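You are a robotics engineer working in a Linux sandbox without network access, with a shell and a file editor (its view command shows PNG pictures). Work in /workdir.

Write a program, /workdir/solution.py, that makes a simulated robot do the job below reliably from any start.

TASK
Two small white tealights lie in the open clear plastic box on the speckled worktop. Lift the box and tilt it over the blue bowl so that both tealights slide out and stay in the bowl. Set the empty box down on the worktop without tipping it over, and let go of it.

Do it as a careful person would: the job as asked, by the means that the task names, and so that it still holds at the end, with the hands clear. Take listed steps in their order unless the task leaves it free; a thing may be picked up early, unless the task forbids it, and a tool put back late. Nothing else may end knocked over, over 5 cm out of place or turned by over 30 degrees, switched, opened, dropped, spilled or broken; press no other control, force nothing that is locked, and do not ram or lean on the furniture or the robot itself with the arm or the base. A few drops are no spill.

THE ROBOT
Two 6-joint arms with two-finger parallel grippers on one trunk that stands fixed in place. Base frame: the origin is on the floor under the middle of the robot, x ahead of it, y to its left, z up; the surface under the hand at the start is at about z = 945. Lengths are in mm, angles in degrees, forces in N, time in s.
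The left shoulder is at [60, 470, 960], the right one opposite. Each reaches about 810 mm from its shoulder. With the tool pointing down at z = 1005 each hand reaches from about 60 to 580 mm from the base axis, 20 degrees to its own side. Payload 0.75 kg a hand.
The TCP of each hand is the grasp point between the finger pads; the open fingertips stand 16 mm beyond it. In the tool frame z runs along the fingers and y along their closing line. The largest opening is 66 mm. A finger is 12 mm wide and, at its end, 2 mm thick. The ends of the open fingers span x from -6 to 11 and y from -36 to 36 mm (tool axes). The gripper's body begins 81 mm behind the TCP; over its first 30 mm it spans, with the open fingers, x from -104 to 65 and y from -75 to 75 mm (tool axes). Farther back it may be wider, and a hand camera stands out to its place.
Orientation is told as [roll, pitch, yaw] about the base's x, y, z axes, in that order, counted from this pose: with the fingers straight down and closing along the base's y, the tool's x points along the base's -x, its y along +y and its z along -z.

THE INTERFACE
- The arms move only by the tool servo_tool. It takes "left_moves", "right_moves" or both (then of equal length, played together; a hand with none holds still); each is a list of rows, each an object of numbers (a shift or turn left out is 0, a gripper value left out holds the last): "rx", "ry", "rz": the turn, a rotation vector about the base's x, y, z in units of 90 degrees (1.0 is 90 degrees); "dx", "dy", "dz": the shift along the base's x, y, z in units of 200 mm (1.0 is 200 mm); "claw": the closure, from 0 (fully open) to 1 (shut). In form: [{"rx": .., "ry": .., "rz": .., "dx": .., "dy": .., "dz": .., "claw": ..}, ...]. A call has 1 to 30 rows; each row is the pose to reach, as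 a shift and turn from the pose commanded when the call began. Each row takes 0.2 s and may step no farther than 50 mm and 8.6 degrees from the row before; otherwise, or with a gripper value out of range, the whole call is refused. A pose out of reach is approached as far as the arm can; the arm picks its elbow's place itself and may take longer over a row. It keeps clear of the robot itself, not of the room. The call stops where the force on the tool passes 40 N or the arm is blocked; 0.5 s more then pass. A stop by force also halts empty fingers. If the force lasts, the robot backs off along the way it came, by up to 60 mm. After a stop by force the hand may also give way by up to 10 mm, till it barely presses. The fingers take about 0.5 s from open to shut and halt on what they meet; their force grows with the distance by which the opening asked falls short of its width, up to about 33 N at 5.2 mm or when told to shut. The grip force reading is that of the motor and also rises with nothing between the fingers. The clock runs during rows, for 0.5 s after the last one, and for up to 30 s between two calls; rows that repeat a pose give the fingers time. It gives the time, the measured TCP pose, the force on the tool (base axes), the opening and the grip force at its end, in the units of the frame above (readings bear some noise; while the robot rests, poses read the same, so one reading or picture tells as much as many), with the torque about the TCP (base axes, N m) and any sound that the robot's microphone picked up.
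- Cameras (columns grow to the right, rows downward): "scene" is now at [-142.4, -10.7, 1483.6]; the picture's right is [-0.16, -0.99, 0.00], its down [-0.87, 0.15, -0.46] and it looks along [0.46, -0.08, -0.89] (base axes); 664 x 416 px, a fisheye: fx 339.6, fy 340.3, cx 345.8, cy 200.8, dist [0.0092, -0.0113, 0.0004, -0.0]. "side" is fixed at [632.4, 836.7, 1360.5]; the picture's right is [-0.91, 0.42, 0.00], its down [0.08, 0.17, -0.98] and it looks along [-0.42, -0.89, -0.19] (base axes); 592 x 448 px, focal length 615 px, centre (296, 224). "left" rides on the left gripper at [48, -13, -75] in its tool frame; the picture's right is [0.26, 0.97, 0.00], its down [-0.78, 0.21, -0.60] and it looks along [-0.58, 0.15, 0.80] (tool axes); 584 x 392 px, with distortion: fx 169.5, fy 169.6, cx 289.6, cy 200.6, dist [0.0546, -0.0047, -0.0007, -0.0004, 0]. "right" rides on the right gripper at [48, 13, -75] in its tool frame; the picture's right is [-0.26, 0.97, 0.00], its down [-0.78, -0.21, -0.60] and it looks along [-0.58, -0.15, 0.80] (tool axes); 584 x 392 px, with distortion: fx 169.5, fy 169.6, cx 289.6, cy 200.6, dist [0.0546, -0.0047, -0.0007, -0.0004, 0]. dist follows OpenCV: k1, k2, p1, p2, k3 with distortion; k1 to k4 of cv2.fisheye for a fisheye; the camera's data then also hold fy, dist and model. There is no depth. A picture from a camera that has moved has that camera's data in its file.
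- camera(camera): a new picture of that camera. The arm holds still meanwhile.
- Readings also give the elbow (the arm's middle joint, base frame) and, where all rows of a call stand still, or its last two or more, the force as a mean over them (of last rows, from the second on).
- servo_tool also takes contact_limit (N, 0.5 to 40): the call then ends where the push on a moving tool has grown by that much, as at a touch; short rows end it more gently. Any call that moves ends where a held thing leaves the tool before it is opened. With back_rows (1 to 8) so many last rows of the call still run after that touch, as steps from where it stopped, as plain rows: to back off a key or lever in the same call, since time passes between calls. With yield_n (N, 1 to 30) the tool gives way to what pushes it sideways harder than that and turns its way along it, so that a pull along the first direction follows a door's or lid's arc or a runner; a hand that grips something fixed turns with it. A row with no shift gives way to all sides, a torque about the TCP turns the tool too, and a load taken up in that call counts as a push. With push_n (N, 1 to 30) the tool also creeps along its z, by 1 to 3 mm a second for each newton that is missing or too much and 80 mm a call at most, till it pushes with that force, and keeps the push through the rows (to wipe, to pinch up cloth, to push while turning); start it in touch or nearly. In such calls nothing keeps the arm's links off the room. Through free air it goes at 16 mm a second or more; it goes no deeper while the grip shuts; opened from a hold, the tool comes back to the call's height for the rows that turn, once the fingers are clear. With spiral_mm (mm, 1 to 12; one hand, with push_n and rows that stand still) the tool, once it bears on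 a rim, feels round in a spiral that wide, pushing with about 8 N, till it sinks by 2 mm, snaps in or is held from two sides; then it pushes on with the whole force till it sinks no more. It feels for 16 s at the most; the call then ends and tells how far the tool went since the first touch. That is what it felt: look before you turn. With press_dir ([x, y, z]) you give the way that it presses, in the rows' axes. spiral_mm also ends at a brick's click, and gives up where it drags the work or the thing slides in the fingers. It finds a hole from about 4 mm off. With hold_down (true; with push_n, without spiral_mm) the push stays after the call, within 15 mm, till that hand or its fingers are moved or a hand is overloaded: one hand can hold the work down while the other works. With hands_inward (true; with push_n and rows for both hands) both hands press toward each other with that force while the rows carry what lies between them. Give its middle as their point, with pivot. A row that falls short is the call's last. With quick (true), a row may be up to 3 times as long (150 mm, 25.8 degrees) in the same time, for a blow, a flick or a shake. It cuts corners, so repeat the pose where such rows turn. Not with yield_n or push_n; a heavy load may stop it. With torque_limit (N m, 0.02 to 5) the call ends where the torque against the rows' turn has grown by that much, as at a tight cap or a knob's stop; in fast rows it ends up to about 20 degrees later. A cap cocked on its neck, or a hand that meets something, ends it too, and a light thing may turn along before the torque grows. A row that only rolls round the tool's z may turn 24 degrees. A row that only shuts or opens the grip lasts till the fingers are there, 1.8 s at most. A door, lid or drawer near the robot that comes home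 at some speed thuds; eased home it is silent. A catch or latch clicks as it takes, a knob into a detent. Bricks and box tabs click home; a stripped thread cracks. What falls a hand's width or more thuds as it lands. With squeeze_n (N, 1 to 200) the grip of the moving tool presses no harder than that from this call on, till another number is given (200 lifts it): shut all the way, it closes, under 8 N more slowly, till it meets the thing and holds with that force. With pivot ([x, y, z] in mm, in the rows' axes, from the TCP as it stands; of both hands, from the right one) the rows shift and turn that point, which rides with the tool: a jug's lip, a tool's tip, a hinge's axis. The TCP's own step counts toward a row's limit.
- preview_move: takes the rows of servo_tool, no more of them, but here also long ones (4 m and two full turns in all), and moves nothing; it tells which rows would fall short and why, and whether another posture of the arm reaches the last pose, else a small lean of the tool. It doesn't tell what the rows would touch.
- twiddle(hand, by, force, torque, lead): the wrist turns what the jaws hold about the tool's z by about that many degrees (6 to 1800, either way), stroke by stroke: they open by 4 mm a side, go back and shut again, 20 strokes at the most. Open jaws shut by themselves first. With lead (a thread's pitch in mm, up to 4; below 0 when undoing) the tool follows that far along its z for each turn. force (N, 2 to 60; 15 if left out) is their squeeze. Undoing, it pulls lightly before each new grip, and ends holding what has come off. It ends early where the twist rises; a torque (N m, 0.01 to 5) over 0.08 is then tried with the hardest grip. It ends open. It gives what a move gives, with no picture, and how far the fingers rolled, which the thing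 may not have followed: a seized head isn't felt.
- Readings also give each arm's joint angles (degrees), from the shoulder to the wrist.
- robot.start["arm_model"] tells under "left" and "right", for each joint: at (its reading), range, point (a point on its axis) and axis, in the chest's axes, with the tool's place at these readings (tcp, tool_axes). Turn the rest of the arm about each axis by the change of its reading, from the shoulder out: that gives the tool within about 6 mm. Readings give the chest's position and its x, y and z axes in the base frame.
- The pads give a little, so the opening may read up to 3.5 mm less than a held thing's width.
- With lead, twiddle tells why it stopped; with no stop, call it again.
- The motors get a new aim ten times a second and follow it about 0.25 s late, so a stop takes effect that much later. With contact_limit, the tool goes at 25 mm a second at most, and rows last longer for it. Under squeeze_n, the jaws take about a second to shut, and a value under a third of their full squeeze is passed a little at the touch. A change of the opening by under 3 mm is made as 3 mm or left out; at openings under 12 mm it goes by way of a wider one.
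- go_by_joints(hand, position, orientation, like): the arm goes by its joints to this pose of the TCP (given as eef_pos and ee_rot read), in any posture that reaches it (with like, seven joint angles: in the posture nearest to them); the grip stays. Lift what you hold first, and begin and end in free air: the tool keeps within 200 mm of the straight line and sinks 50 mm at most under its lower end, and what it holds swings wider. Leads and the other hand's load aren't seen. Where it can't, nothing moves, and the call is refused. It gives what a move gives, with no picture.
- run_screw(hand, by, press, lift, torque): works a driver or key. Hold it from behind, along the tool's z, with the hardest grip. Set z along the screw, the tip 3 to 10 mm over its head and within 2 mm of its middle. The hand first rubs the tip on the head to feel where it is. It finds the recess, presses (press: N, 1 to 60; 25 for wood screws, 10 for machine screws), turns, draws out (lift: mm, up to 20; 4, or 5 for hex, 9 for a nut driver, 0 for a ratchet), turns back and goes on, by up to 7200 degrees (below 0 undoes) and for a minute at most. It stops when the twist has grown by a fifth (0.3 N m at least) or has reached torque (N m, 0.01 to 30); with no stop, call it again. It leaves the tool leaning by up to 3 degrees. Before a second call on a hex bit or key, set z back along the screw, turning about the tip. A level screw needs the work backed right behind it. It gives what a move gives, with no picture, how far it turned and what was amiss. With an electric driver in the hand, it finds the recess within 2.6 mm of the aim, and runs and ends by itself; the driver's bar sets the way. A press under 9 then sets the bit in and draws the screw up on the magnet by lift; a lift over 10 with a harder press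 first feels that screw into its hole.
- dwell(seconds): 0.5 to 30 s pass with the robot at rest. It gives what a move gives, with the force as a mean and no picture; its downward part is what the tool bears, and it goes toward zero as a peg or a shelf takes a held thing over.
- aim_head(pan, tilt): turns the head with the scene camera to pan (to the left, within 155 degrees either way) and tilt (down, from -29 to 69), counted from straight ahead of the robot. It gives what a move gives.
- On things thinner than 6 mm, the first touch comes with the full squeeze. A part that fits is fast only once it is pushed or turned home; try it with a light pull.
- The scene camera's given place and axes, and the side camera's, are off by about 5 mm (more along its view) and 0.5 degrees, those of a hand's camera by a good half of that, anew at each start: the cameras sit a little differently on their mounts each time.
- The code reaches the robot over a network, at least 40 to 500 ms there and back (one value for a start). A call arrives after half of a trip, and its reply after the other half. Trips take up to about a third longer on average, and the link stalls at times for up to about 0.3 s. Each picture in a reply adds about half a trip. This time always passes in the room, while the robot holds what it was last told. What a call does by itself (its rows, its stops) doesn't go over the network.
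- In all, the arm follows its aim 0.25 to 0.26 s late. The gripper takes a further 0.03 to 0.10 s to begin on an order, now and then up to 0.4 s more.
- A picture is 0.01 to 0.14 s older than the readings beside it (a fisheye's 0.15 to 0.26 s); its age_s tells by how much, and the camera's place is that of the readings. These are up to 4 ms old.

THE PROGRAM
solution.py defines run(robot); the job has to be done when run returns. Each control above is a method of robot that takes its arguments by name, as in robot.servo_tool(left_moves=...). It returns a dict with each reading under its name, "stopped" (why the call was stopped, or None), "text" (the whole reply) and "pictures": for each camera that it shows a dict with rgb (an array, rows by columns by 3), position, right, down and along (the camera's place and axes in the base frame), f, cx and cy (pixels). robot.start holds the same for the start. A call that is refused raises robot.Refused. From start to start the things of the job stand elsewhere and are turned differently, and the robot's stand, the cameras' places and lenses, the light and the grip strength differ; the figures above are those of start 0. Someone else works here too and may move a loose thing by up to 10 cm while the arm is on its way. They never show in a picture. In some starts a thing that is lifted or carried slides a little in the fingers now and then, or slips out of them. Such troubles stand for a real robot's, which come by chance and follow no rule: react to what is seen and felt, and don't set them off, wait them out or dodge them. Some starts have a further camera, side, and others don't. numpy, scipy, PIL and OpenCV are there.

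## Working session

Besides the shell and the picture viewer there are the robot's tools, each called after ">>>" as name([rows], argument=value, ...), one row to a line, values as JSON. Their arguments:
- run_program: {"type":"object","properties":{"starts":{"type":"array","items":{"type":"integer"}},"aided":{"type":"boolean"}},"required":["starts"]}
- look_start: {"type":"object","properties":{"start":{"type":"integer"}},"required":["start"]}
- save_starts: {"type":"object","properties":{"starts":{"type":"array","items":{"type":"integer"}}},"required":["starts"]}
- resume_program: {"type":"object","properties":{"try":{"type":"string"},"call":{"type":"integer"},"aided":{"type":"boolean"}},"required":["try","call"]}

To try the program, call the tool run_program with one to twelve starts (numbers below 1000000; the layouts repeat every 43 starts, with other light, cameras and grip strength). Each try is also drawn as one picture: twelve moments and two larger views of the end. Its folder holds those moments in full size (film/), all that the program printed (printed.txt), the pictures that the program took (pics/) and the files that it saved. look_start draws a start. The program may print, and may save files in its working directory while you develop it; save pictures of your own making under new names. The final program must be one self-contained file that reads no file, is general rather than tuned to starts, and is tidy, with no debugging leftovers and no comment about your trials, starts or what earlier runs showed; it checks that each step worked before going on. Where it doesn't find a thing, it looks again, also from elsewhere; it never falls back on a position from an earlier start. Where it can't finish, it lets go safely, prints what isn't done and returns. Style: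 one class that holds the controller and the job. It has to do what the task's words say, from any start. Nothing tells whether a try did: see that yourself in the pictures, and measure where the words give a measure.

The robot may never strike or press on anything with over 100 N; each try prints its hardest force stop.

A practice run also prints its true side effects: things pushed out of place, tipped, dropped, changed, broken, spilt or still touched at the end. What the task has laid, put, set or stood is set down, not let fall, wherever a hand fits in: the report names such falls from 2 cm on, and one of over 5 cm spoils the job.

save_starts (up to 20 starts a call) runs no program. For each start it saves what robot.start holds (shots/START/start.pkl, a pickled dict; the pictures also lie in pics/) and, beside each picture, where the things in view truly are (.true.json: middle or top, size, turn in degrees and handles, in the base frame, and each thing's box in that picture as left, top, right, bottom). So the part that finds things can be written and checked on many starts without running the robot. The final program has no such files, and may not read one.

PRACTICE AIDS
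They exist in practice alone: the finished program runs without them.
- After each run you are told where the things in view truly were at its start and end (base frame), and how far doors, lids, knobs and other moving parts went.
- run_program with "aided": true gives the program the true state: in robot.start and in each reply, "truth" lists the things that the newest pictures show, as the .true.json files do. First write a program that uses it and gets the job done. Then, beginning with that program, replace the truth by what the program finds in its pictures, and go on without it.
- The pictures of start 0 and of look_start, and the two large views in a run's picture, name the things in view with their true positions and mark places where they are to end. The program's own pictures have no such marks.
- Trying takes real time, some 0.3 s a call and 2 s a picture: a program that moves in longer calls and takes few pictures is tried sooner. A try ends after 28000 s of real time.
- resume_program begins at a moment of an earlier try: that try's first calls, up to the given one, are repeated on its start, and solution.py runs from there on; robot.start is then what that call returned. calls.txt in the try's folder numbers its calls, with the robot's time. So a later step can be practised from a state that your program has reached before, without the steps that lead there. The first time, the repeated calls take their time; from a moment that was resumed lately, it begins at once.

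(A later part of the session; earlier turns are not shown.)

>>> run_program(starts=[3013,3015,3017,3018,3020,3023,3024,3026,3029,3030,3031,3032])

```text
start 3013: the program ran to its end; ended at 114 s after 43 calls; force stops 0; side effects: none; picture: runs/018_start3013/film.png
truly, at the start (base frame, mm): food box middle [490.0, 27.0, 975.0], turned 180.0 degrees; cereal bowl middle [402.0, -126.0, 979.0], turned -2.0 degrees; tealight middle [520.0, 27.0, 957.0], turned 90.0 degrees; tealight middle [460.0, 27.0, 957.0], turned 90.0 degrees; jug mixer plug middle [420.0, -678.0, 1100.0], turned -180.0 degrees; mixer dial middle [479.0, -480.0, 989.0], turned to 0.0 degrees (shut 0.0, open 90.0); front large ring knob middle [340.0, 490.0, 872.0], turned to 0.0 degrees (shut 0.0, open 150.0); jug mixer cord middle [473.0, -634.0, 972.0]; front small ring knob middle [340.0, 375.0, 872.0], turned to 0.0 degrees (shut 0.0, open 150.0); mixer jug middle [618.0, -420.0, 1129.0], turned -90.0 degrees; back small ring knob middle [340.0, 260.0, 872.0], turned to 0.0 degrees (shut 0.0, open 150.0); mixer lid middle [670.0, -420.0, 1260.0], turned -90.0 degrees; jug mixer middle [644.0, -420.0, 1101.0], turned -90.0 degrees; oven mode dial middle [334.0, 472.0, 755.0], turned to 0.0 degrees (shut 0.0, open 270.0); back large ring knob middle [340.0, 145.0, 872.0], turned to 0.0 degrees (shut 0.0, open 150.0)
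truly, at the end (base frame, mm): food box middle [475.0, 14.0, 975.0], turned 180.0 degrees; cereal bowl middle [402.0, -126.0, 979.0], turned -2.0 degrees; tealight middle [409.0, -114.0, 961.0], turned -159.0 degrees; tealight middle [409.0, -150.0, 972.0], turned 1.0 degrees; jug mixer plug middle [420.0, -678.0, 1100.0], turned -180.0 degrees; mixer dial middle [479.0, -480.0, 989.0], turned to 0.0 degrees (shut 0.0, open 90.0); front large ring knob middle [340.0, 490.0, 872.0], turned to 0.0 degrees (shut 0.0, open 150.0); front small ring knob middle [340.0, 375.0, 872.0], turned to 0.0 degrees (shut 0.0, open 150.0); jug mixer cord middle [473.0, -634.0, 972.0]; mixer jug middle [618.0, -420.0, 1129.0], turned -90.0 degrees; back small ring knob middle [340.0, 260.0, 872.0], turned to 0.0 degrees (shut 0.0, open 150.0); mixer lid middle [670.0, -420.0, 1260.0], turned -90.0 degrees; oven mode dial middle [334.0, 472.0, 755.0], turned to 0.0 degrees (shut 0.0, open 270.0); jug mixer middle [644.0, -420.0, 1101.0], turned -90.0 degrees; back large ring knob middle [340.0, 145.0, 872.0], turned to 0.0 degrees (shut 0.0, open 150.0)
truly, parts that move: mixer dial turns from 0 (shut) to 90 (open) degrees: 0 at the start, 0 to 0 on the way, 0 at the end; front large ring knob turns from 0 (shut) to 150 (open) degrees: 0 at the start, 0 to 0 on the way, 0 at the end; front small ring knob turns from 0 (shut) to 150 (open) degrees: 0 at the start, 0 to 0 on the way, 0 at the end; back small ring knob turns from 0 (shut) to 150 (open) degrees: 0 at the start, 0 to 0 on the way, 0 at the end; oven mode dial turns from 0 (shut) to 270 (open) degrees: 0 at the start, 0 to 0 on the way, 0 at the end; back large ring knob turns from 0 (shut) to 150 (open) degrees: 0 at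 the start, 0 to 0 on the way, 0 at the end; oven temperature dial turns from 0 (shut) to 260 (open) degrees: 0 at the start, 0 to 0 on the way, 0 at the end; top corner unit drawer slides from 0 (shut) to 475 (open) mm: 0 at the start, 0 to 0 on the way, 0 at the end
Done.

start 3015: the program ran to its end; ended at 122 s after 41 calls; force stops 0; side effects: none; picture: runs/018_start3015/film.png
truly, at the start (base frame, mm): food box middle [477.0, -10.0, 976.0], turned 108.0 degrees; cereal bowl middle [476.0, -225.0, 979.0], turned 39.0 degrees; tealight middle [486.0, -39.0, 958.0], turned 18.0 degrees; tealight middle [468.0, 19.0, 959.0], turned 18.0 degrees; mixer dial middle [529.0, -530.0, 989.0], turned to 0.0 degrees (shut 0.0, open 90.0); front large ring knob middle [390.0, 440.0, 872.0], turned to 0.0 degrees (shut 0.0, open 150.0); jug mixer plug middle [470.0, -728.0, 1100.0], turned -180.0 degrees; front small ring knob middle [390.0, 325.0, 872.0], turned to 0.0 degrees (shut 0.0, open 150.0); jug mixer cord middle [523.0, -684.0, 972.0]; mixer jug middle [668.0, -470.0, 1129.0], turned -90.0 degrees; back small ring knob middle [390.0, 210.0, 872.0], turned to 0.0 degrees (shut 0.0, open 150.0); oven mode dial middle [384.0, 423.0, 755.0], turned to 0.0 degrees (shut 0.0, open 270.0); mixer lid middle [720.0, -470.0, 1260.0], turned -90.0 degrees; jug mixer middle [694.0, -470.0, 1101.0], turned -90.0 degrees
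truly, at the end (base frame, mm): food box middle [481.0, -24.0, 975.0], turned 110.0 degrees; cereal bowl middle [476.0, -225.0, 979.0], turned 39.0 degrees; tealight middle [484.0, -233.0, 972.0], turned -66.0 degrees; tealight middle [459.0, -209.0, 972.0], turned 29.0 degrees; mixer dial middle [529.0, -530.0, 989.0], turned to 0.0 degrees (shut 0.0, open 90.0); front large ring knob middle [390.0, 440.0, 872.0], turned to 0.0 degrees (shut 0.0, open 150.0); jug mixer plug middle [470.0, -728.0, 1100.0], turned -180.0 degrees; front small ring knob middle [390.0, 325.0, 872.0], turned to 0.0 degrees (shut 0.0, open 150.0); jug mixer cord middle [523.0, -684.0, 972.0]; mixer jug middle [668.0, -470.0, 1129.0], turned -90.0 degrees; back small ring knob middle [390.0, 210.0, 872.0], turned to 0.0 degrees (shut 0.0, open 150.0); oven mode dial middle [384.0, 423.0, 755.0], turned to 0.0 degrees (shut 0.0, open 270.0); mixer lid middle [720.0, -470.0, 1260.0], turned -90.0 degrees
truly, parts that move: mixer dial turns from 0 (shut) to 90 (open) degrees: 0 at the start, 0 to 0 on the way, 0 at the end; front large ring knob turns from 0 (shut) to 150 (open) degrees: 0 at the start, 0 to 0 on the way, 0 at the end; front small ring knob turns from 0 (shut) to 150 (open) degrees: 0 at the start, 0 to 0 on the way, 0 at the end; back small ring knob turns from 0 (shut) to 150 (open) degrees: 0 at the start, 0 to 0 on the way, 0 at the end; oven mode dial turns from 0 (shut) to 270 (open) degrees: 0 at the start, 0 to 0 on the way, 0 at the end; back large ring knob turns from 0 (shut) to 150 (open) degrees: 0 at the start, 0 to 0 on the way, 0 at the end; oven temperature dial turns from 0 (shut) to 260 (open) degrees: 0 at the start, 0 to 0 on the way, 0 at the end; top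 corner unit drawer slides from 0 (shut) to 475 (open) mm: 0 at the start, 0 to 0 on the way, 0 at the end
Done.

start 3017: the program ran to its end; ended at 127 s after 42 calls; force stops 0; side effects: none; picture: runs/018_start3017/film.png
truly, at the start (base frame, mm): food box middle [369.0, 0.0, 975.0], turned -178.0 degrees; cereal bowl middle [416.0, -206.0, 979.0], turned 88.0 degrees; tealight middle [399.0, 1.0, 957.0], turned 92.0 degrees; tealight middle [339.0, -1.0, 957.0], turned 92.0 degrees; mixer dial middle [429.0, -530.0, 989.0], turned to 0.0 degrees (shut 0.0, open 90.0); jug mixer plug middle [370.0, -728.0, 1100.0], turned -180.0 degrees; mixer jug middle [568.0, -470.0, 1129.0], turned -90.0 degrees; front large ring knob middle [290.0, 440.0, 872.0], turned to 0.0 degrees (shut 0.0, open 150.0); jug mixer cord middle [423.0, -684.0, 972.0]; mixer lid middle [620.0, -470.0, 1260.0], turned -90.0 degrees; front small ring knob middle [290.0, 325.0, 872.0], turned to 0.0 degrees (shut 0.0, open 150.0); jug mixer middle [594.0, -470.0, 1101.0], turned -90.0 degrees; back small ring knob middle [290.0, 210.0, 872.0], turned to 0.0 degrees (shut 0.0, open 150.0); oven mode dial middle [284.0, 423.0, 755.0], turned to 0.0 degrees (shut 0.0, open 270.0); top corner unit drawer middle [524.0, -400.0, 814.0], slid to 0.0 (shut 0.0, open 475.0)
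truly, at the end (base frame, mm): food box middle [373.0, -15.0, 975.0], turned 179.0 degrees; cereal bowl middle [416.0, -206.0, 979.0], turned 88.0 degrees; tealight middle [403.0, -218.0, 964.0], turned -60.0 degrees; tealight middle [435.0, -195.0, 966.0], turned 67.0 degrees; mixer dial middle [429.0, -530.0, 989.0], turned to 0.0 degrees (shut 0.0, open 90.0); jug mixer plug middle [370.0, -728.0, 1100.0], turned -180.0 degrees; mixer jug middle [568.0, -470.0, 1129.0], turned -90.0 degrees; front large ring knob middle [290.0, 440.0, 872.0], turned to 0.0 degrees (shut 0.0, open 150.0); jug mixer cord middle [423.0, -684.0, 972.0]; front small ring knob middle [290.0, 325.0, 872.0], turned to 0.0 degrees (shut 0.0, open 150.0); mixer lid middle [620.0, -470.0, 1260.0], turned -90.0 degrees; jug mixer middle [594.0, -470.0, 1101.0], turned -90.0 degrees; back small ring knob middle [290.0, 210.0, 872.0], turned to 0.0 degrees (shut 0.0, open 150.0); oven mode dial middle [284.0, 423.0, 755.0], turned to 0.0 degrees (shut 0.0, open 270.0); top corner unit drawer middle [524.0, -400.0, 814.0], slid to 0.0 (shut 0.0, open 475.0)
truly, parts that move: mixer dial turns from 0 (shut) to 90 (open) degrees: 0 at the start, 0 to 0 on the way, 0 at the end; front large ring knob turns from 0 (shut) to 150 (open) degrees: 0 at the start, 0 to 0 on the way, 0 at the end; front small ring knob turns from 0 (shut) to 150 (open) degrees: 0 at the start, 0 to 0 on the way, 0 at the end; back small ring knob turns from 0 (shut) to 150 (open) degrees: 0 at the start, 0 to 0 on the way, 0 at the end; oven mode dial turns from 0 (shut) to 270 (open) degrees: 0 at the start, 0 to 0 on the way, 0 at the end; top corner unit drawer slides from 0 (shut) to 475 (open) mm: 0 at the start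, 0 to 0 on the way, 0 at the end; back large ring knob turns from 0 (shut) to 150 (open) degrees: 0 at the start, 0 to 0 on the way, 0 at the end; oven temperature dial turns from 0 (shut) to 260 (open) degrees: 0 at the start, 0 to 0 on the way, 0 at the end
Done.

start 3018: the program ran to its end; ended at 162 s after 68 calls; force stops 0; side effects: none; picture: runs/018_start3018/film.png
truly, at the start (base frame, mm): food box middle [533.0, 37.0, 975.0], turned 49.0 degrees; cereal bowl middle [502.0, -161.0, 979.0], turned -86.0 degrees; tealight middle [513.0, 14.0, 957.0], turned -41.0 degrees; tealight middle [553.0, 60.0, 957.0], turned -41.0 degrees; jug mixer plug middle [520.0, -678.0, 1100.0], turned -180.0 degrees; front large ring knob middle [440.0, 490.0, 872.0], turned to 0.0 degrees (shut 0.0, open 150.0); mixer dial middle [579.0, -480.0, 989.0], turned to 0.0 degrees (shut 0.0, open 90.0); front small ring knob middle [440.0, 375.0, 872.0], turned to 0.0 degrees (shut 0.0, open 150.0); jug mixer cord middle [573.0, -634.0, 972.0]; back small ring knob middle [440.0, 260.0, 872.0], turned to 0.0 degrees (shut 0.0, open 150.0); oven mode dial middle [434.0, 472.0, 755.0], turned to 0.0 degrees (shut 0.0, open 270.0); mixer jug middle [718.0, -420.0, 1129.0], turned -90.0 degrees
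truly, at the end (base frame, mm): food box middle [517.0, 28.0, 975.0], turned 70.0 degrees; cereal bowl middle [502.0, -161.0, 979.0], turned -86.0 degrees; tealight middle [521.0, -171.0, 972.0], turned -167.0 degrees; tealight middle [492.0, -149.0, 961.0], turned -86.0 degrees; jug mixer plug middle [520.0, -678.0, 1100.0], turned -180.0 degrees; front large ring knob middle [440.0, 490.0, 872.0], turned to 0.0 degrees (shut 0.0, open 150.0); mixer dial middle [579.0, -480.0, 989.0], turned to 0.0 degrees (shut 0.0, open 90.0); front small ring knob middle [440.0, 375.0, 872.0], turned to 0.0 degrees (shut 0.0, open 150.0); jug mixer cord middle [573.0, -634.0, 972.0]; back small ring knob middle [440.0, 260.0, 872.0], turned to 0.0 degrees (shut 0.0, open 150.0); oven mode dial middle [434.0, 472.0, 755.0], turned to 0.0 degrees (shut 0.0, open 270.0); mixer jug middle [718.0, -420.0, 1129.0], turned -90.0 degrees
truly, parts that move: front large ring knob turns from 0 (shut) to 150 (open) degrees: 0 at the start, 0 to 0 on the way, 0 at the end; mixer dial turns from 0 (shut) to 90 (open) degrees: 0 at the start, 0 to 0 on the way, 0 at the end; front small ring knob turns from 0 (shut) to 150 (open) degrees: 0 at the start, 0 to 0 on the way, 0 at the end; back small ring knob turns from 0 (shut) to 150 (open) degrees: 0 at the start, 0 to 0 on the way, 0 at the end; oven mode dial turns from 0 (shut) to 270 (open) degrees: 0 at the start, 0 to 0 on the way, 0 at the end; back large ring knob turns from 0 (shut) to 150 (open) degrees: 0 at the start, 0 to 0 on the way, 0 at the end; oven temperature dial turns from 0 (shut) to 260 (open) degrees: 0 at the start, 0 to 0 on the way, 0 at the end; top corner unit drawer slides from 0 (shut) to 475 (open) mm: 0 at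 the start, 0 to 0 on the way, 0 at the end
Done.

start 3020: the program ran to its end; ended at 106 s after 41 calls; force stops 0; side effects: none; picture: runs/018_start3020/film.png
truly, at the start (base frame, mm): food box middle [497.0, 14.0, 975.0], turned 4.0 degrees; cereal bowl middle [578.0, -243.0, 979.0], turned 102.0 degrees; tealight middle [467.0, 12.0, 957.0], turned -86.0 degrees; tealight middle [527.0, 16.0, 957.0], turned -86.0 degrees; mixer dial middle [529.0, -530.0, 989.0], turned to 0.0 degrees (shut 0.0, open 90.0); front large ring knob middle [390.0, 440.0, 872.0], turned to 0.0 degrees (shut 0.0, open 150.0); jug mixer plug middle [470.0, -728.0, 1100.0], turned -180.0 degrees; front small ring knob middle [390.0, 325.0, 872.0], turned to 0.0 degrees (shut 0.0, open 150.0); jug mixer cord middle [523.0, -684.0, 972.0]; mixer jug middle [668.0, -470.0, 1129.0], turned -90.0 degrees; back small ring knob middle [390.0, 210.0, 872.0], turned to 0.0 degrees (shut 0.0, open 150.0); mixer lid middle [720.0, -470.0, 1260.0], turned -90.0 degrees; oven mode dial middle [384.0, 423.0, 755.0], turned to 0.0 degrees (shut 0.0, open 270.0); jug mixer middle [694.0, -470.0, 1101.0], turned -90.0 degrees
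truly, at the end (base frame, mm): food box middle [499.0, 2.0, 975.0], turned 1.0 degrees; cereal bowl middle [578.0, -243.0, 979.0], turned 102.0 degrees; tealight middle [567.0, -262.0, 966.0], turned 101.0 degrees; tealight middle [590.0, -230.0, 964.0], turned 35.0 degrees; mixer dial middle [529.0, -530.0, 989.0], turned to 0.0 degrees (shut 0.0, open 90.0); front large ring knob middle [390.0, 440.0, 872.0], turned to 0.0 degrees (shut 0.0, open 150.0); jug mixer plug middle [470.0, -728.0, 1100.0], turned -180.0 degrees; front small ring knob middle [390.0, 325.0, 872.0], turned to 0.0 degrees (shut 0.0, open 150.0); jug mixer cord middle [523.0, -684.0, 972.0]; mixer jug middle [668.0, -470.0, 1129.0], turned -90.0 degrees; back small ring knob middle [390.0, 210.0, 872.0], turned to 0.0 degrees (shut 0.0, open 150.0); mixer lid middle [720.0, -470.0, 1260.0], turned -90.0 degrees; oven mode dial middle [384.0, 423.0, 755.0], turned to 0.0 degrees (shut 0.0, open 270.0)
truly, parts that move: mixer dial turns from 0 (shut) to 90 (open) degrees: 0 at the start, 0 to 0 on the way, 0 at the end; front large ring knob turns from 0 (shut) to 150 (open) degrees: 0 at the start, 0 to 0 on the way, 0 at the end; front small ring knob turns from 0 (shut) to 150 (open) degrees: 0 at the start, 0 to 0 on the way, 0 at the end; back small ring knob turns from 0 (shut) to 150 (open) degrees: 0 at the start, 0 to 0 on the way, 0 at the end; oven mode dial turns from 0 (shut) to 270 (open) degrees: 0 at the start, 0 to 0 on the way, 0 at the end; back large ring knob turns from 0 (shut) to 150 (open) degrees: 0 at the start, 0 to 0 on the way, 0 at the end; oven temperature dial turns from 0 (shut) to 260 (open) degrees: 0 at the start, 0 to 0 on the way, 0 at the end
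Done.

start 3023: the program ran to its end; ended at 172 s after 68 calls; force stops 0; side effects: none; picture: runs/018_start3023/film.png
truly, at the start (base frame, mm): food box middle [504.0, 25.0, 975.0], turned -94.0 degrees; cereal bowl middle [600.0, -174.0, 979.0], turned 13.0 degrees; tealight middle [506.0, 55.0, 957.0], turned 176.0 degrees; tealight middle [502.0, -5.0, 957.0], turned 176.0 degrees; jug mixer plug middle [520.0, -678.0, 1100.0], turned -180.0 degrees; front large ring knob middle [440.0, 490.0, 872.0], turned to 0.0 degrees (shut 0.0, open 150.0); mixer dial middle [579.0, -480.0, 989.0], turned to 0.0 degrees (shut 0.0, open 90.0); front small ring knob middle [440.0, 375.0, 872.0], turned to 0.0 degrees (shut 0.0, open 150.0); jug mixer cord middle [573.0, -634.0, 972.0]; back small ring knob middle [440.0, 260.0, 872.0], turned to 0.0 degrees (shut 0.0, open 150.0); oven mode dial middle [434.0, 472.0, 755.0], turned to 0.0 degrees (shut 0.0, open 270.0); mixer jug middle [718.0, -420.0, 1129.0], turned -90.0 degrees
truly, at the end (base frame, mm): food box middle [505.0, 10.0, 975.0], turned -153.0 degrees; cereal bowl middle [600.0, -174.0, 979.0], turned 13.0 degrees; tealight middle [605.0, -187.0, 961.0], turned 46.0 degrees; tealight middle [605.0, -152.0, 972.0], turned -151.0 degrees; jug mixer plug middle [520.0, -678.0, 1100.0], turned -180.0 degrees; front large ring knob middle [440.0, 490.0, 872.0], turned to 0.0 degrees (shut 0.0, open 150.0); front small ring knob middle [440.0, 375.0, 872.0], turned to 0.0 degrees (shut 0.0, open 150.0); mixer dial middle [579.0, -480.0, 989.0], turned to 0.0 degrees (shut 0.0, open 90.0); jug mixer cord middle [573.0, -634.0, 972.0]; back small ring knob middle [440.0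, 260.0, 872.0], turned to 0.0 degrees (shut 0.0, open 150.0); oven mode dial middle [434.0, 472.0, 755.0], turned to 0.0 degrees (shut 0.0, open 270.0); mixer jug middle [718.0, -420.0, 1129.0], turned -90.0 degrees
truly, parts that move: front large ring knob turns from 0 (shut) to 150 (open) degrees: 0 at the start, 0 to 0 on the way, 0 at the end; mixer dial turns from 0 (shut) to 90 (open) degrees: 0 at the start, 0 to 0 on the way, 0 at the end; front small ring knob turns from 0 (shut) to 150 (open) degrees: 0 at the start, 0 to 0 on the way, 0 at the end; back small ring knob turns from 0 (shut) to 150 (open) degrees: 0 at the start, 0 to 0 on the way, 0 at the end; oven mode dial turns from 0 (shut) to 270 (open) degrees: 0 at the start, 0 to 0 on the way, 0 at the end; back large ring knob turns from 0 (shut) to 150 (open) degrees: 0 at the start, 0 to 0 on the way, 0 at the end; oven temperature dial turns from 0 (shut) to 260 (open) degrees: 0 at the start, 0 to 0 on the way, 0 at the end; top corner unit drawer slides from 0 (shut) to 475 (open) mm: 0 at the start, 0 to 0 on the way, 0 at the end
Done.

start 3024: the program ran to its end; ended at 113 s after 44 calls; force stops 0; side effects: none; picture: runs/018_start3024/film.png
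truly, at the start (base frame, mm): food box middle [397.0, 14.0, 975.0], turned -2.0 degrees; cereal bowl middle [415.0, -166.0, 979.0], turned -73.0 degrees; tealight middle [367.0, 15.0, 957.0], turned -92.0 degrees; tealight middle [427.0, 13.0, 957.0], turned -92.0 degrees; jug mixer plug middle [420.0, -678.0, 1100.0], turned -180.0 degrees; mixer dial middle [479.0, -480.0, 989.0], turned to 0.0 degrees (shut 0.0, open 90.0); front large ring knob middle [340.0, 490.0, 872.0], turned to 0.0 degrees (shut 0.0, open 150.0); front small ring knob middle [340.0, 375.0, 872.0], turned to 0.0 degrees (shut 0.0, open 150.0); jug mixer cord middle [473.0, -634.0, 972.0]; mixer jug middle [618.0, -420.0, 1129.0], turned -90.0 degrees; back small ring knob middle [340.0, 260.0, 872.0], turned to 0.0 degrees (shut 0.0, open 150.0); mixer lid middle [670.0, -420.0, 1260.0], turned -90.0 degrees; jug mixer middle [644.0, -420.0, 1101.0], turned -90.0 degrees; oven mode dial middle [334.0, 472.0, 755.0], turned to 0.0 degrees (shut 0.0, open 270.0); back large ring knob middle [340.0, 145.0, 872.0], turned to 0.0 degrees (shut 0.0, open 150.0)
truly, at the end (base frame, mm): food box middle [407.0, 1.0, 975.0], turned -4.0 degrees; cereal bowl middle [415.0, -166.0, 979.0], turned -73.0 degrees; tealight middle [396.0, -175.0, 966.0], turned 60.0 degrees; tealight middle [427.0, -151.0, 965.0], turned 82.0 degrees; jug mixer plug middle [420.0, -678.0, 1100.0], turned -180.0 degrees; mixer dial middle [479.0, -480.0, 989.0], turned to 0.0 degrees (shut 0.0, open 90.0); front large ring knob middle [340.0, 490.0, 872.0], turned to 0.0 degrees (shut 0.0, open 150.0); front small ring knob middle [340.0, 375.0, 872.0], turned to 0.0 degrees (shut 0.0, open 150.0); jug mixer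 cord middle [473.0, -634.0, 972.0]; mixer jug middle [618.0, -420.0, 1129.0], turned -90.0 degrees; back small ring knob middle [340.0, 260.0, 872.0], turned to 0.0 degrees (shut 0.0, open 150.0); mixer lid middle [670.0, -420.0, 1260.0], turned -90.0 degrees; oven mode dial middle [334.0, 472.0, 755.0], turned to 0.0 degrees (shut 0.0, open 270.0); jug mixer middle [644.0, -420.0, 1101.0], turned -90.0 degrees; back large ring knob middle [340.0, 145.0, 872.0], turned to 0.0 degrees (shut 0.0, open 150.0)
truly, parts that move: mixer dial turns from 0 (shut) to 90 (open) degrees: 0 at the start, 0 to 0 on the way, 0 at the end; front large ring knob turns from 0 (shut) to 150 (open) degrees: 0 at the start, 0 to 0 on the way, 0 at the end; front small ring knob turns from 0 (shut) to 150 (open) degrees: 0 at the start, 0 to 0 on the way, 0 at the end; back small ring knob turns from 0 (shut) to 150 (open) degrees: 0 at the start, 0 to 0 on the way, 0 at the end; oven mode dial turns from 0 (shut) to 270 (open) degrees: 0 at the start, 0 to 0 on the way, 0 at the end; back large ring knob turns from 0 (shut) to 150 (open) degrees: 0 at the start, 0 to 0 on the way, 0 at the end; oven temperature dial turns from 0 (shut) to 260 (open) degrees: 0 at the start, 0 to 0 on the way, 0 at the end; top corner unit drawer slides from 0 (shut) to 475 (open) mm: 0 at the start, 0 to 0 on the way, 0 at the end
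Done.

start 3026: the program ran to its end; ended at 114 s after 44 calls; force stops 0; side effects: none; picture: runs/018_start3026/film.png
truly, at the start (base frame, mm): food box middle [445.0, 42.0, 975.0], turned -9.0 degrees; cereal bowl middle [410.0, -143.0, 979.0], turned -4.0 degrees; tealight middle [415.0, 47.0, 957.0], turned -99.0 degrees; tealight middle [475.0, 37.0, 957.0], turned -99.0 degrees; jug mixer plug middle [420.0, -678.0, 1100.0], turned -180.0 degrees; mixer dial middle [479.0, -480.0, 989.0], turned to 0.0 degrees (shut 0.0, open 90.0); front large ring knob middle [340.0, 490.0, 872.0], turned to 0.0 degrees (shut 0.0, open 150.0); jug mixer cord middle [473.0, -634.0, 972.0]; front small ring knob middle [340.0, 375.0, 872.0], turned to 0.0 degrees (shut 0.0, open 150.0); mixer jug middle [618.0, -420.0, 1129.0], turned -90.0 degrees; back small ring knob middle [340.0, 260.0, 872.0], turned to 0.0 degrees (shut 0.0, open 150.0); mixer lid middle [670.0, -420.0, 1260.0], turned -90.0 degrees; jug mixer middle [644.0, -420.0, 1101.0], turned -90.0 degrees; oven mode dial middle [334.0, 472.0, 755.0], turned to 0.0 degrees (shut 0.0, open 270.0); back large ring knob middle [340.0, 145.0, 872.0], turned to 0.0 degrees (shut 0.0, open 150.0)
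truly, at the end (base frame, mm): food box middle [445.0, 24.0, 975.0], turned -27.0 degrees; cereal bowl middle [410.0, -143.0, 979.0], turned -4.0 degrees; tealight middle [421.0, -153.0, 961.0], turned -63.0 degrees; tealight middle [423.0, -114.0, 970.0], turned -8.0 degrees; jug mixer plug middle [420.0, -678.0, 1100.0], turned -180.0 degrees; mixer dial middle [479.0, -480.0, 989.0], turned to 0.0 degrees (shut 0.0, open 90.0); front large ring knob middle [340.0, 490.0, 872.0], turned to 0.0 degrees (shut 0.0, open 150.0); front small ring knob middle [340.0, 375.0, 872.0], turned to 0.0 degrees (shut 0.0, open 150.0); jug mixer cord middle [473.0, -634.0, 972.0]; mixer jug middle [618.0, -420.0, 1129.0], turned -90.0 degrees; back small ring knob middle [340.0, 260.0, 872.0], turned to 0.0 degrees (shut 0.0, open 150.0); mixer lid middle [670.0, -420.0, 1260.0], turned -90.0 degrees; oven mode dial middle [334.0, 472.0, 755.0], turned to 0.0 degrees (shut 0.0, open 270.0); jug mixer middle [644.0, -420.0, 1101.0], turned -90.0 degrees; back large ring knob middle [340.0, 145.0, 872.0], turned to 0.0 degrees (shut 0.0, open 150.0)
truly, parts that move: mixer dial turns from 0 (shut) to 90 (open) degrees: 0 at the start, 0 to 0 on the way, 0 at the end; front large ring knob turns from 0 (shut) to 150 (open) degrees: 0 at the start, 0 to 0 on the way, 0 at the end; front small ring knob turns from 0 (shut) to 150 (open) degrees: 0 at the start, 0 to 0 on the way, 0 at the end; back small ring knob turns from 0 (shut) to 150 (open) degrees: 0 at the start, 0 to 0 on the way, 0 at the end; oven mode dial turns from 0 (shut) to 270 (open) degrees: 0 at the start, 0 to 0 on the way, 0 at the end; back large ring knob turns from 0 (shut) to 150 (open) degrees: 0 at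 the start, 0 to 0 on the way, 0 at the end; oven temperature dial turns from 0 (shut) to 260 (open) degrees: 0 at the start, 0 to 0 on the way, 0 at the end; top corner unit drawer slides from 0 (shut) to 475 (open) mm: 0 at the start, 0 to 0 on the way, 0 at the end
Done.

start 3029: the program ran to its end; ended at 116 s after 42 calls; force stops 0; side effects: none; picture: runs/018_start3029/film.png
truly, at the start (base frame, mm): food box middle [426.0, 17.0, 975.0], turned -21.0 degrees; cereal bowl middle [508.0, -173.0, 979.0], turned 102.0 degrees; tealight middle [398.0, 28.0, 957.0], turned -111.0 degrees; tealight middle [454.0, 6.0, 957.0], turned -111.0 degrees; jug mixer plug middle [420.0, -678.0, 1100.0], turned -180.0 degrees; mixer dial middle [479.0, -480.0, 989.0], turned to 0.0 degrees (shut 0.0, open 90.0); front large ring knob middle [340.0, 490.0, 872.0], turned to 0.0 degrees (shut 0.0, open 150.0); jug mixer cord middle [473.0, -634.0, 972.0]; front small ring knob middle [340.0, 375.0, 872.0], turned to 0.0 degrees (shut 0.0, open 150.0); mixer jug middle [618.0, -420.0, 1129.0], turned -90.0 degrees; back small ring knob middle [340.0, 260.0, 872.0], turned to 0.0 degrees (shut 0.0, open 150.0); mixer lid middle [670.0, -420.0, 1260.0], turned -90.0 degrees; jug mixer middle [644.0, -420.0, 1101.0], turned -90.0 degrees; oven mode dial middle [334.0, 472.0, 755.0], turned to 0.0 degrees (shut 0.0, open 270.0); back large ring knob middle [340.0, 145.0, 872.0], turned to 0.0 degrees (shut 0.0, open 150.0)
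truly, at the end (base frame, mm): food box middle [435.0, 11.0, 975.0], turned -22.0 degrees; cereal bowl middle [508.0, -173.0, 979.0], turned 102.0 degrees; tealight middle [521.0, -180.0, 961.0], turned 101.0 degrees; tealight middle [507.0, -151.0, 972.0], turned -144.0 degrees; jug mixer plug middle [420.0, -678.0, 1100.0], turned -180.0 degrees; mixer dial middle [479.0, -480.0, 989.0], turned to 0.0 degrees (shut 0.0, open 90.0); front large ring knob middle [340.0, 490.0, 872.0], turned to 0.0 degrees (shut 0.0, open 150.0); front small ring knob middle [340.0, 375.0, 872.0], turned to 0.0 degrees (shut 0.0, open 150.0); jug mixer cord middle [473.0, -634.0, 972.0]; mixer jug middle [618.0, -420.0, 1129.0], turned -90.0 degrees; back small ring knob middle [340.0, 260.0, 872.0], turned to 0.0 degrees (shut 0.0, open 150.0); mixer lid middle [670.0, -420.0, 1260.0], turned -90.0 degrees; oven mode dial middle [334.0, 472.0, 755.0], turned to 0.0 degrees (shut 0.0, open 270.0); jug mixer middle [644.0, -420.0, 1101.0], turned -90.0 degrees; back large ring knob middle [340.0, 145.0, 872.0], turned to 0.0 degrees (shut 0.0, open 150.0)
truly, parts that move: mixer dial turns from 0 (shut) to 90 (open) degrees: 0 at the start, 0 to 0 on the way, 0 at the end; front large ring knob turns from 0 (shut) to 150 (open) degrees: 0 at the start, 0 to 0 on the way, 0 at the end; front small ring knob turns from 0 (shut) to 150 (open) degrees: 0 at the start, 0 to 0 on the way, 0 at the end; back small ring knob turns from 0 (shut) to 150 (open) degrees: 0 at the start, 0 to 0 on the way, 0 at the end; oven mode dial turns from 0 (shut) to 270 (open) degrees: 0 at the start, 0 to 0 on the way, 0 at the end; back large ring knob turns from 0 (shut) to 150 (open) degrees: 0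 at the start, 0 to 0 on the way, 0 at the end; oven temperature dial turns from 0 (shut) to 260 (open) degrees: 0 at the start, 0 to 0 on the way, 0 at the end
Done.

start 3030: the program ran to its end; ended at 117 s after 43 calls; force stops 0; side effects: none; picture: runs/018_start3030/film.png
truly, at the start (base frame, mm): food box middle [431.0, 65.0, 975.0], turned -5.0 degrees; cereal bowl middle [438.0, -171.0, 979.0], turned 88.0 degrees; tealight middle [401.0, 68.0, 957.0], turned -95.0 degrees; tealight middle [461.0, 62.0, 957.0], turned -95.0 degrees; jug mixer plug middle [420.0, -678.0, 1100.0], turned -180.0 degrees; mixer dial middle [479.0, -480.0, 989.0], turned to 0.0 degrees (shut 0.0, open 90.0); front large ring knob middle [340.0, 490.0, 872.0], turned to 0.0 degrees (shut 0.0, open 150.0); front small ring knob middle [340.0, 375.0, 872.0], turned to 0.0 degrees (shut 0.0, open 150.0); jug mixer cord middle [473.0, -634.0, 972.0]; mixer jug middle [618.0, -420.0, 1129.0], turned -90.0 degrees; back small ring knob middle [340.0, 260.0, 872.0], turned to 0.0 degrees (shut 0.0, open 150.0); mixer lid middle [670.0, -420.0, 1260.0], turned -90.0 degrees; jug mixer middle [644.0, -420.0, 1101.0], turned -90.0 degrees; oven mode dial middle [334.0, 472.0, 755.0], turned to 0.0 degrees (shut 0.0, open 270.0); back large ring knob middle [340.0, 145.0, 872.0], turned to 0.0 degrees (shut 0.0, open 150.0)
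truly, at the end (base frame, mm): food box middle [432.0, 49.0, 975.0], turned -7.0 degrees; cereal bowl middle [438.0, -171.0, 979.0], turned 88.0 degrees; tealight middle [409.0, -184.0, 969.0], turned 141.0 degrees; tealight middle [444.0, -168.0, 961.0], turned 60.0 degrees; jug mixer plug middle [420.0, -678.0, 1100.0], turned -180.0 degrees; mixer dial middle [479.0, -480.0, 989.0], turned to 0.0 degrees (shut 0.0, open 90.0); front large ring knob middle [340.0, 490.0, 872.0], turned to 0.0 degrees (shut 0.0, open 150.0); front small ring knob middle [340.0, 375.0, 872.0], turned to 0.0 degrees (shut 0.0, open 150.0); jug mixer cord middle [473.0, -634.0, 972.0]; mixer jug middle [618.0, -420.0, 1129.0], turned -90.0 degrees; back small ring knob middle [340.0, 260.0, 872.0], turned to 0.0 degrees (shut 0.0, open 150.0); mixer lid middle [670.0, -420.0, 1260.0], turned -90.0 degrees; oven mode dial middle [334.0, 472.0, 755.0], turned to 0.0 degrees (shut 0.0, open 270.0); jug mixer middle [644.0, -420.0, 1101.0], turned -90.0 degrees; back large ring knob middle [340.0, 145.0, 872.0], turned to 0.0 degrees (shut 0.0, open 150.0)
truly, parts that move: mixer dial turns from 0 (shut) to 90 (open) degrees: 0 at the start, 0 to 0 on the way, 0 at the end; front large ring knob turns from 0 (shut) to 150 (open) degrees: 0 at the start, 0 to 0 on the way, 0 at the end; front small ring knob turns from 0 (shut) to 150 (open) degrees: 0 at the start, 0 to 0 on the way, 0 at the end; back small ring knob turns from 0 (shut) to 150 (open) degrees: 0 at the start, 0 to 0 on the way, 0 at the end; oven mode dial turns from 0 (shut) to 270 (open) degrees: 0 at the start, 0 to 0 on the way, 0 at the end; back large ring knob turns from 0 (shut) to 150 (open) degrees: 0 at the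 start, 0 to 0 on the way, 0 at the end; oven temperature dial turns from 0 (shut) to 260 (open) degrees: 0 at the start, 0 to 0 on the way, 0 at the end; top corner unit drawer slides from 0 (shut) to 475 (open) mm: 0 at the start, 0 to 0 on the way, 0 at the end
Done.

start 3031: the program ran to its end; ended at 169 s after 64 calls; force stops 0; side effects: none; picture: runs/018_start3031/film.png
truly, at the start (base frame, mm): food box middle [478.0, 19.0, 975.0], turned 134.0 degrees; cereal bowl middle [555.0, -181.0, 979.0], turned -5.0 degrees; tealight middle [499.0, -3.0, 957.0], turned 44.0 degrees; tealight middle [457.0, 41.0, 957.0], turned 44.0 degrees; jug mixer plug middle [470.0, -678.0, 1100.0], turned -180.0 degrees; mixer dial middle [529.0, -480.0, 989.0], turned to 0.0 degrees (shut 0.0, open 90.0); front large ring knob middle [390.0, 490.0, 872.0], turned to 0.0 degrees (shut 0.0, open 150.0); front small ring knob middle [390.0, 375.0, 872.0], turned to 0.0 degrees (shut 0.0, open 150.0); jug mixer cord middle [523.0, -634.0, 972.0]; back small ring knob middle [390.0, 260.0, 872.0], turned to 0.0 degrees (shut 0.0, open 150.0); mixer jug middle [668.0, -420.0, 1129.0], turned -90.0 degrees; oven mode dial middle [384.0, 472.0, 755.0], turned to 0.0 degrees (shut 0.0, open 270.0); mixer lid middle [720.0, -420.0, 1260.0], turned -90.0 degrees; back large ring knob middle [390.0, 145.0, 872.0], turned to 0.0 degrees (shut 0.0, open 150.0)
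truly, at the end (base frame, mm): food box middle [481.0, 6.0, 975.0], turned 171.0 degrees; cereal bowl middle [555.0, -181.0, 979.0], turned -5.0 degrees; tealight middle [569.0, -176.0, 971.0], turned 60.0 degrees; tealight middle [540.0, -185.0, 961.0], turned -56.0 degrees; jug mixer plug middle [470.0, -678.0, 1100.0], turned -180.0 degrees; mixer dial middle [529.0, -480.0, 989.0], turned to 0.0 degrees (shut 0.0, open 90.0); front large ring knob middle [390.0, 490.0, 872.0], turned to 0.0 degrees (shut 0.0, open 150.0); front small ring knob middle [390.0, 375.0, 872.0], turned to 0.0 degrees (shut 0.0, open 150.0); jug mixer cord middle [523.0, -634.0, 972.0]; back small ring knob middle [390.0, 260.0, 872.0], turned to 0.0 degrees (shut 0.0, open 150.0); mixer jug middle [668.0, -420.0, 1129.0], turned -90.0 degrees; oven mode dial middle [384.0, 472.0, 755.0], turned to 0.0 degrees (shut 0.0, open 270.0); mixer lid middle [720.0, -420.0, 1260.0], turned -90.0 degrees; back large ring knob middle [390.0, 145.0, 872.0], turned to 0.0 degrees (shut 0.0, open 150.0)
truly, parts that move: mixer dial turns from 0 (shut) to 90 (open) degrees: 0 at the start, 0 to 0 on the way, 0 at the end; front large ring knob turns from 0 (shut) to 150 (open) degrees: 0 at the start, 0 to 0 on the way, 0 at the end; front small ring knob turns from 0 (shut) to 150 (open) degrees: 0 at the start, 0 to 0 on the way, 0 at the end; back small ring knob turns from 0 (shut) to 150 (open) degrees: 0 at the start, 0 to 0 on the way, 0 at the end; oven mode dial turns from 0 (shut) to 270 (open) degrees: 0 at the start, 0 to 0 on the way, 0 at the end; back large ring knob turns from 0 (shut) to 150 (open) degrees: 0 at the start, 0 to 0 on the way, 0 at the end; oven temperature dial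 turns from 0 (shut) to 260 (open) degrees: 0 at the start, 0 to 0 on the way, 0 at the end; top corner unit drawer slides from 0 (shut) to 475 (open) mm: 0 at the start, 0 to 0 on the way, 0 at the end
Done.

start 3032: the program ran to its end; ended at 106 s after 40 calls; force stops 0; side effects: none; picture: runs/018_start3032/film.png
truly, at the start (base frame, mm): food box middle [482.0, 6.0, 975.0], turned -177.0 degrees; cereal bowl middle [512.0, -161.0, 979.0], turned 87.0 degrees; tealight middle [512.0, 7.0, 957.0], turned 93.0 degrees; tealight middle [452.0, 5.0, 957.0], turned 93.0 degrees; jug mixer plug middle [420.0, -678.0, 1100.0], turned -180.0 degrees; mixer dial middle [479.0, -480.0, 989.0], turned to 0.0 degrees (shut 0.0, open 90.0); front large ring knob middle [340.0, 490.0, 872.0], turned to 0.0 degrees (shut 0.0, open 150.0); jug mixer cord middle [473.0, -634.0, 972.0]; front small ring knob middle [340.0, 375.0, 872.0], turned to 0.0 degrees (shut 0.0, open 150.0); mixer jug middle [618.0, -420.0, 1129.0], turned -90.0 degrees; back small ring knob middle [340.0, 260.0, 872.0], turned to 0.0 degrees (shut 0.0, open 150.0); mixer lid middle [670.0, -420.0, 1260.0], turned -90.0 degrees; jug mixer middle [644.0, -420.0, 1101.0], turned -90.0 degrees; oven mode dial middle [334.0, 472.0, 755.0], turned to 0.0 degrees (shut 0.0, open 270.0); back large ring knob middle [340.0, 145.0, 872.0], turned to 0.0 degrees (shut 0.0, open 150.0)
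truly, at the end (base frame, mm): food box middle [484.0, 10.0, 975.0], turned -180.0 degrees; cereal bowl middle [512.0, -161.0, 979.0], turned 87.0 degrees; tealight middle [534.0, -166.0, 972.0], turned 150.0 degrees; tealight middle [507.0, -182.0, 972.0], turned -39.0 degrees; jug mixer plug middle [420.0, -678.0, 1100.0], turned -180.0 degrees; mixer dial middle [479.0, -480.0, 989.0], turned to 0.0 degrees (shut 0.0, open 90.0); front large ring knob middle [340.0, 490.0, 872.0], turned to 0.0 degrees (shut 0.0, open 150.0); front small ring knob middle [340.0, 375.0, 872.0], turned to 0.0 degrees (shut 0.0, open 150.0); jug mixer cord middle [473.0, -634.0, 972.0]; mixer jug middle [618.0, -420.0, 1129.0], turned -90.0 degrees; back small ring knob middle [340.0, 260.0, 872.0], turned to 0.0 degrees (shut 0.0, open 150.0); mixer lid middle [670.0, -420.0, 1260.0], turned -90.0 degrees; oven mode dial middle [334.0, 472.0, 755.0], turned to 0.0 degrees (shut 0.0, open 270.0); jug mixer middle [644.0, -420.0, 1101.0], turned -90.0 degrees; back large ring knob middle [340.0, 145.0, 872.0], turned to 0.0 degrees (shut 0.0, open 150.0)
truly, parts that move: mixer dial turns from 0 (shut) to 90 (open) degrees: 0 at the start, 0 to 0 on the way, 0 at the end; front large ring knob turns from 0 (shut) to 150 (open) degrees: 0 at the start, 0 to 0 on the way, 0 at the end; front small ring knob turns from 0 (shut) to 150 (open) degrees: 0 at the start, 0 to 0 on the way, 0 at the end; back small ring knob turns from 0 (shut) to 150 (open) degrees: 0 at the start, 0 to 0 on the way, 0 at the end; oven mode dial turns from 0 (shut) to 270 (open) degrees: 0 at the start, 0 to 0 on the way, 0 at the end; back large ring knob turns from 0 (shut) to 150 (open) degrees: 0 at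 the start, 0 to 0 on the way, 0 at the end; oven temperature dial turns from 0 (shut) to 260 (open) degrees: 0 at the start, 0 to 0 on the way, 0 at the end
Done.
```

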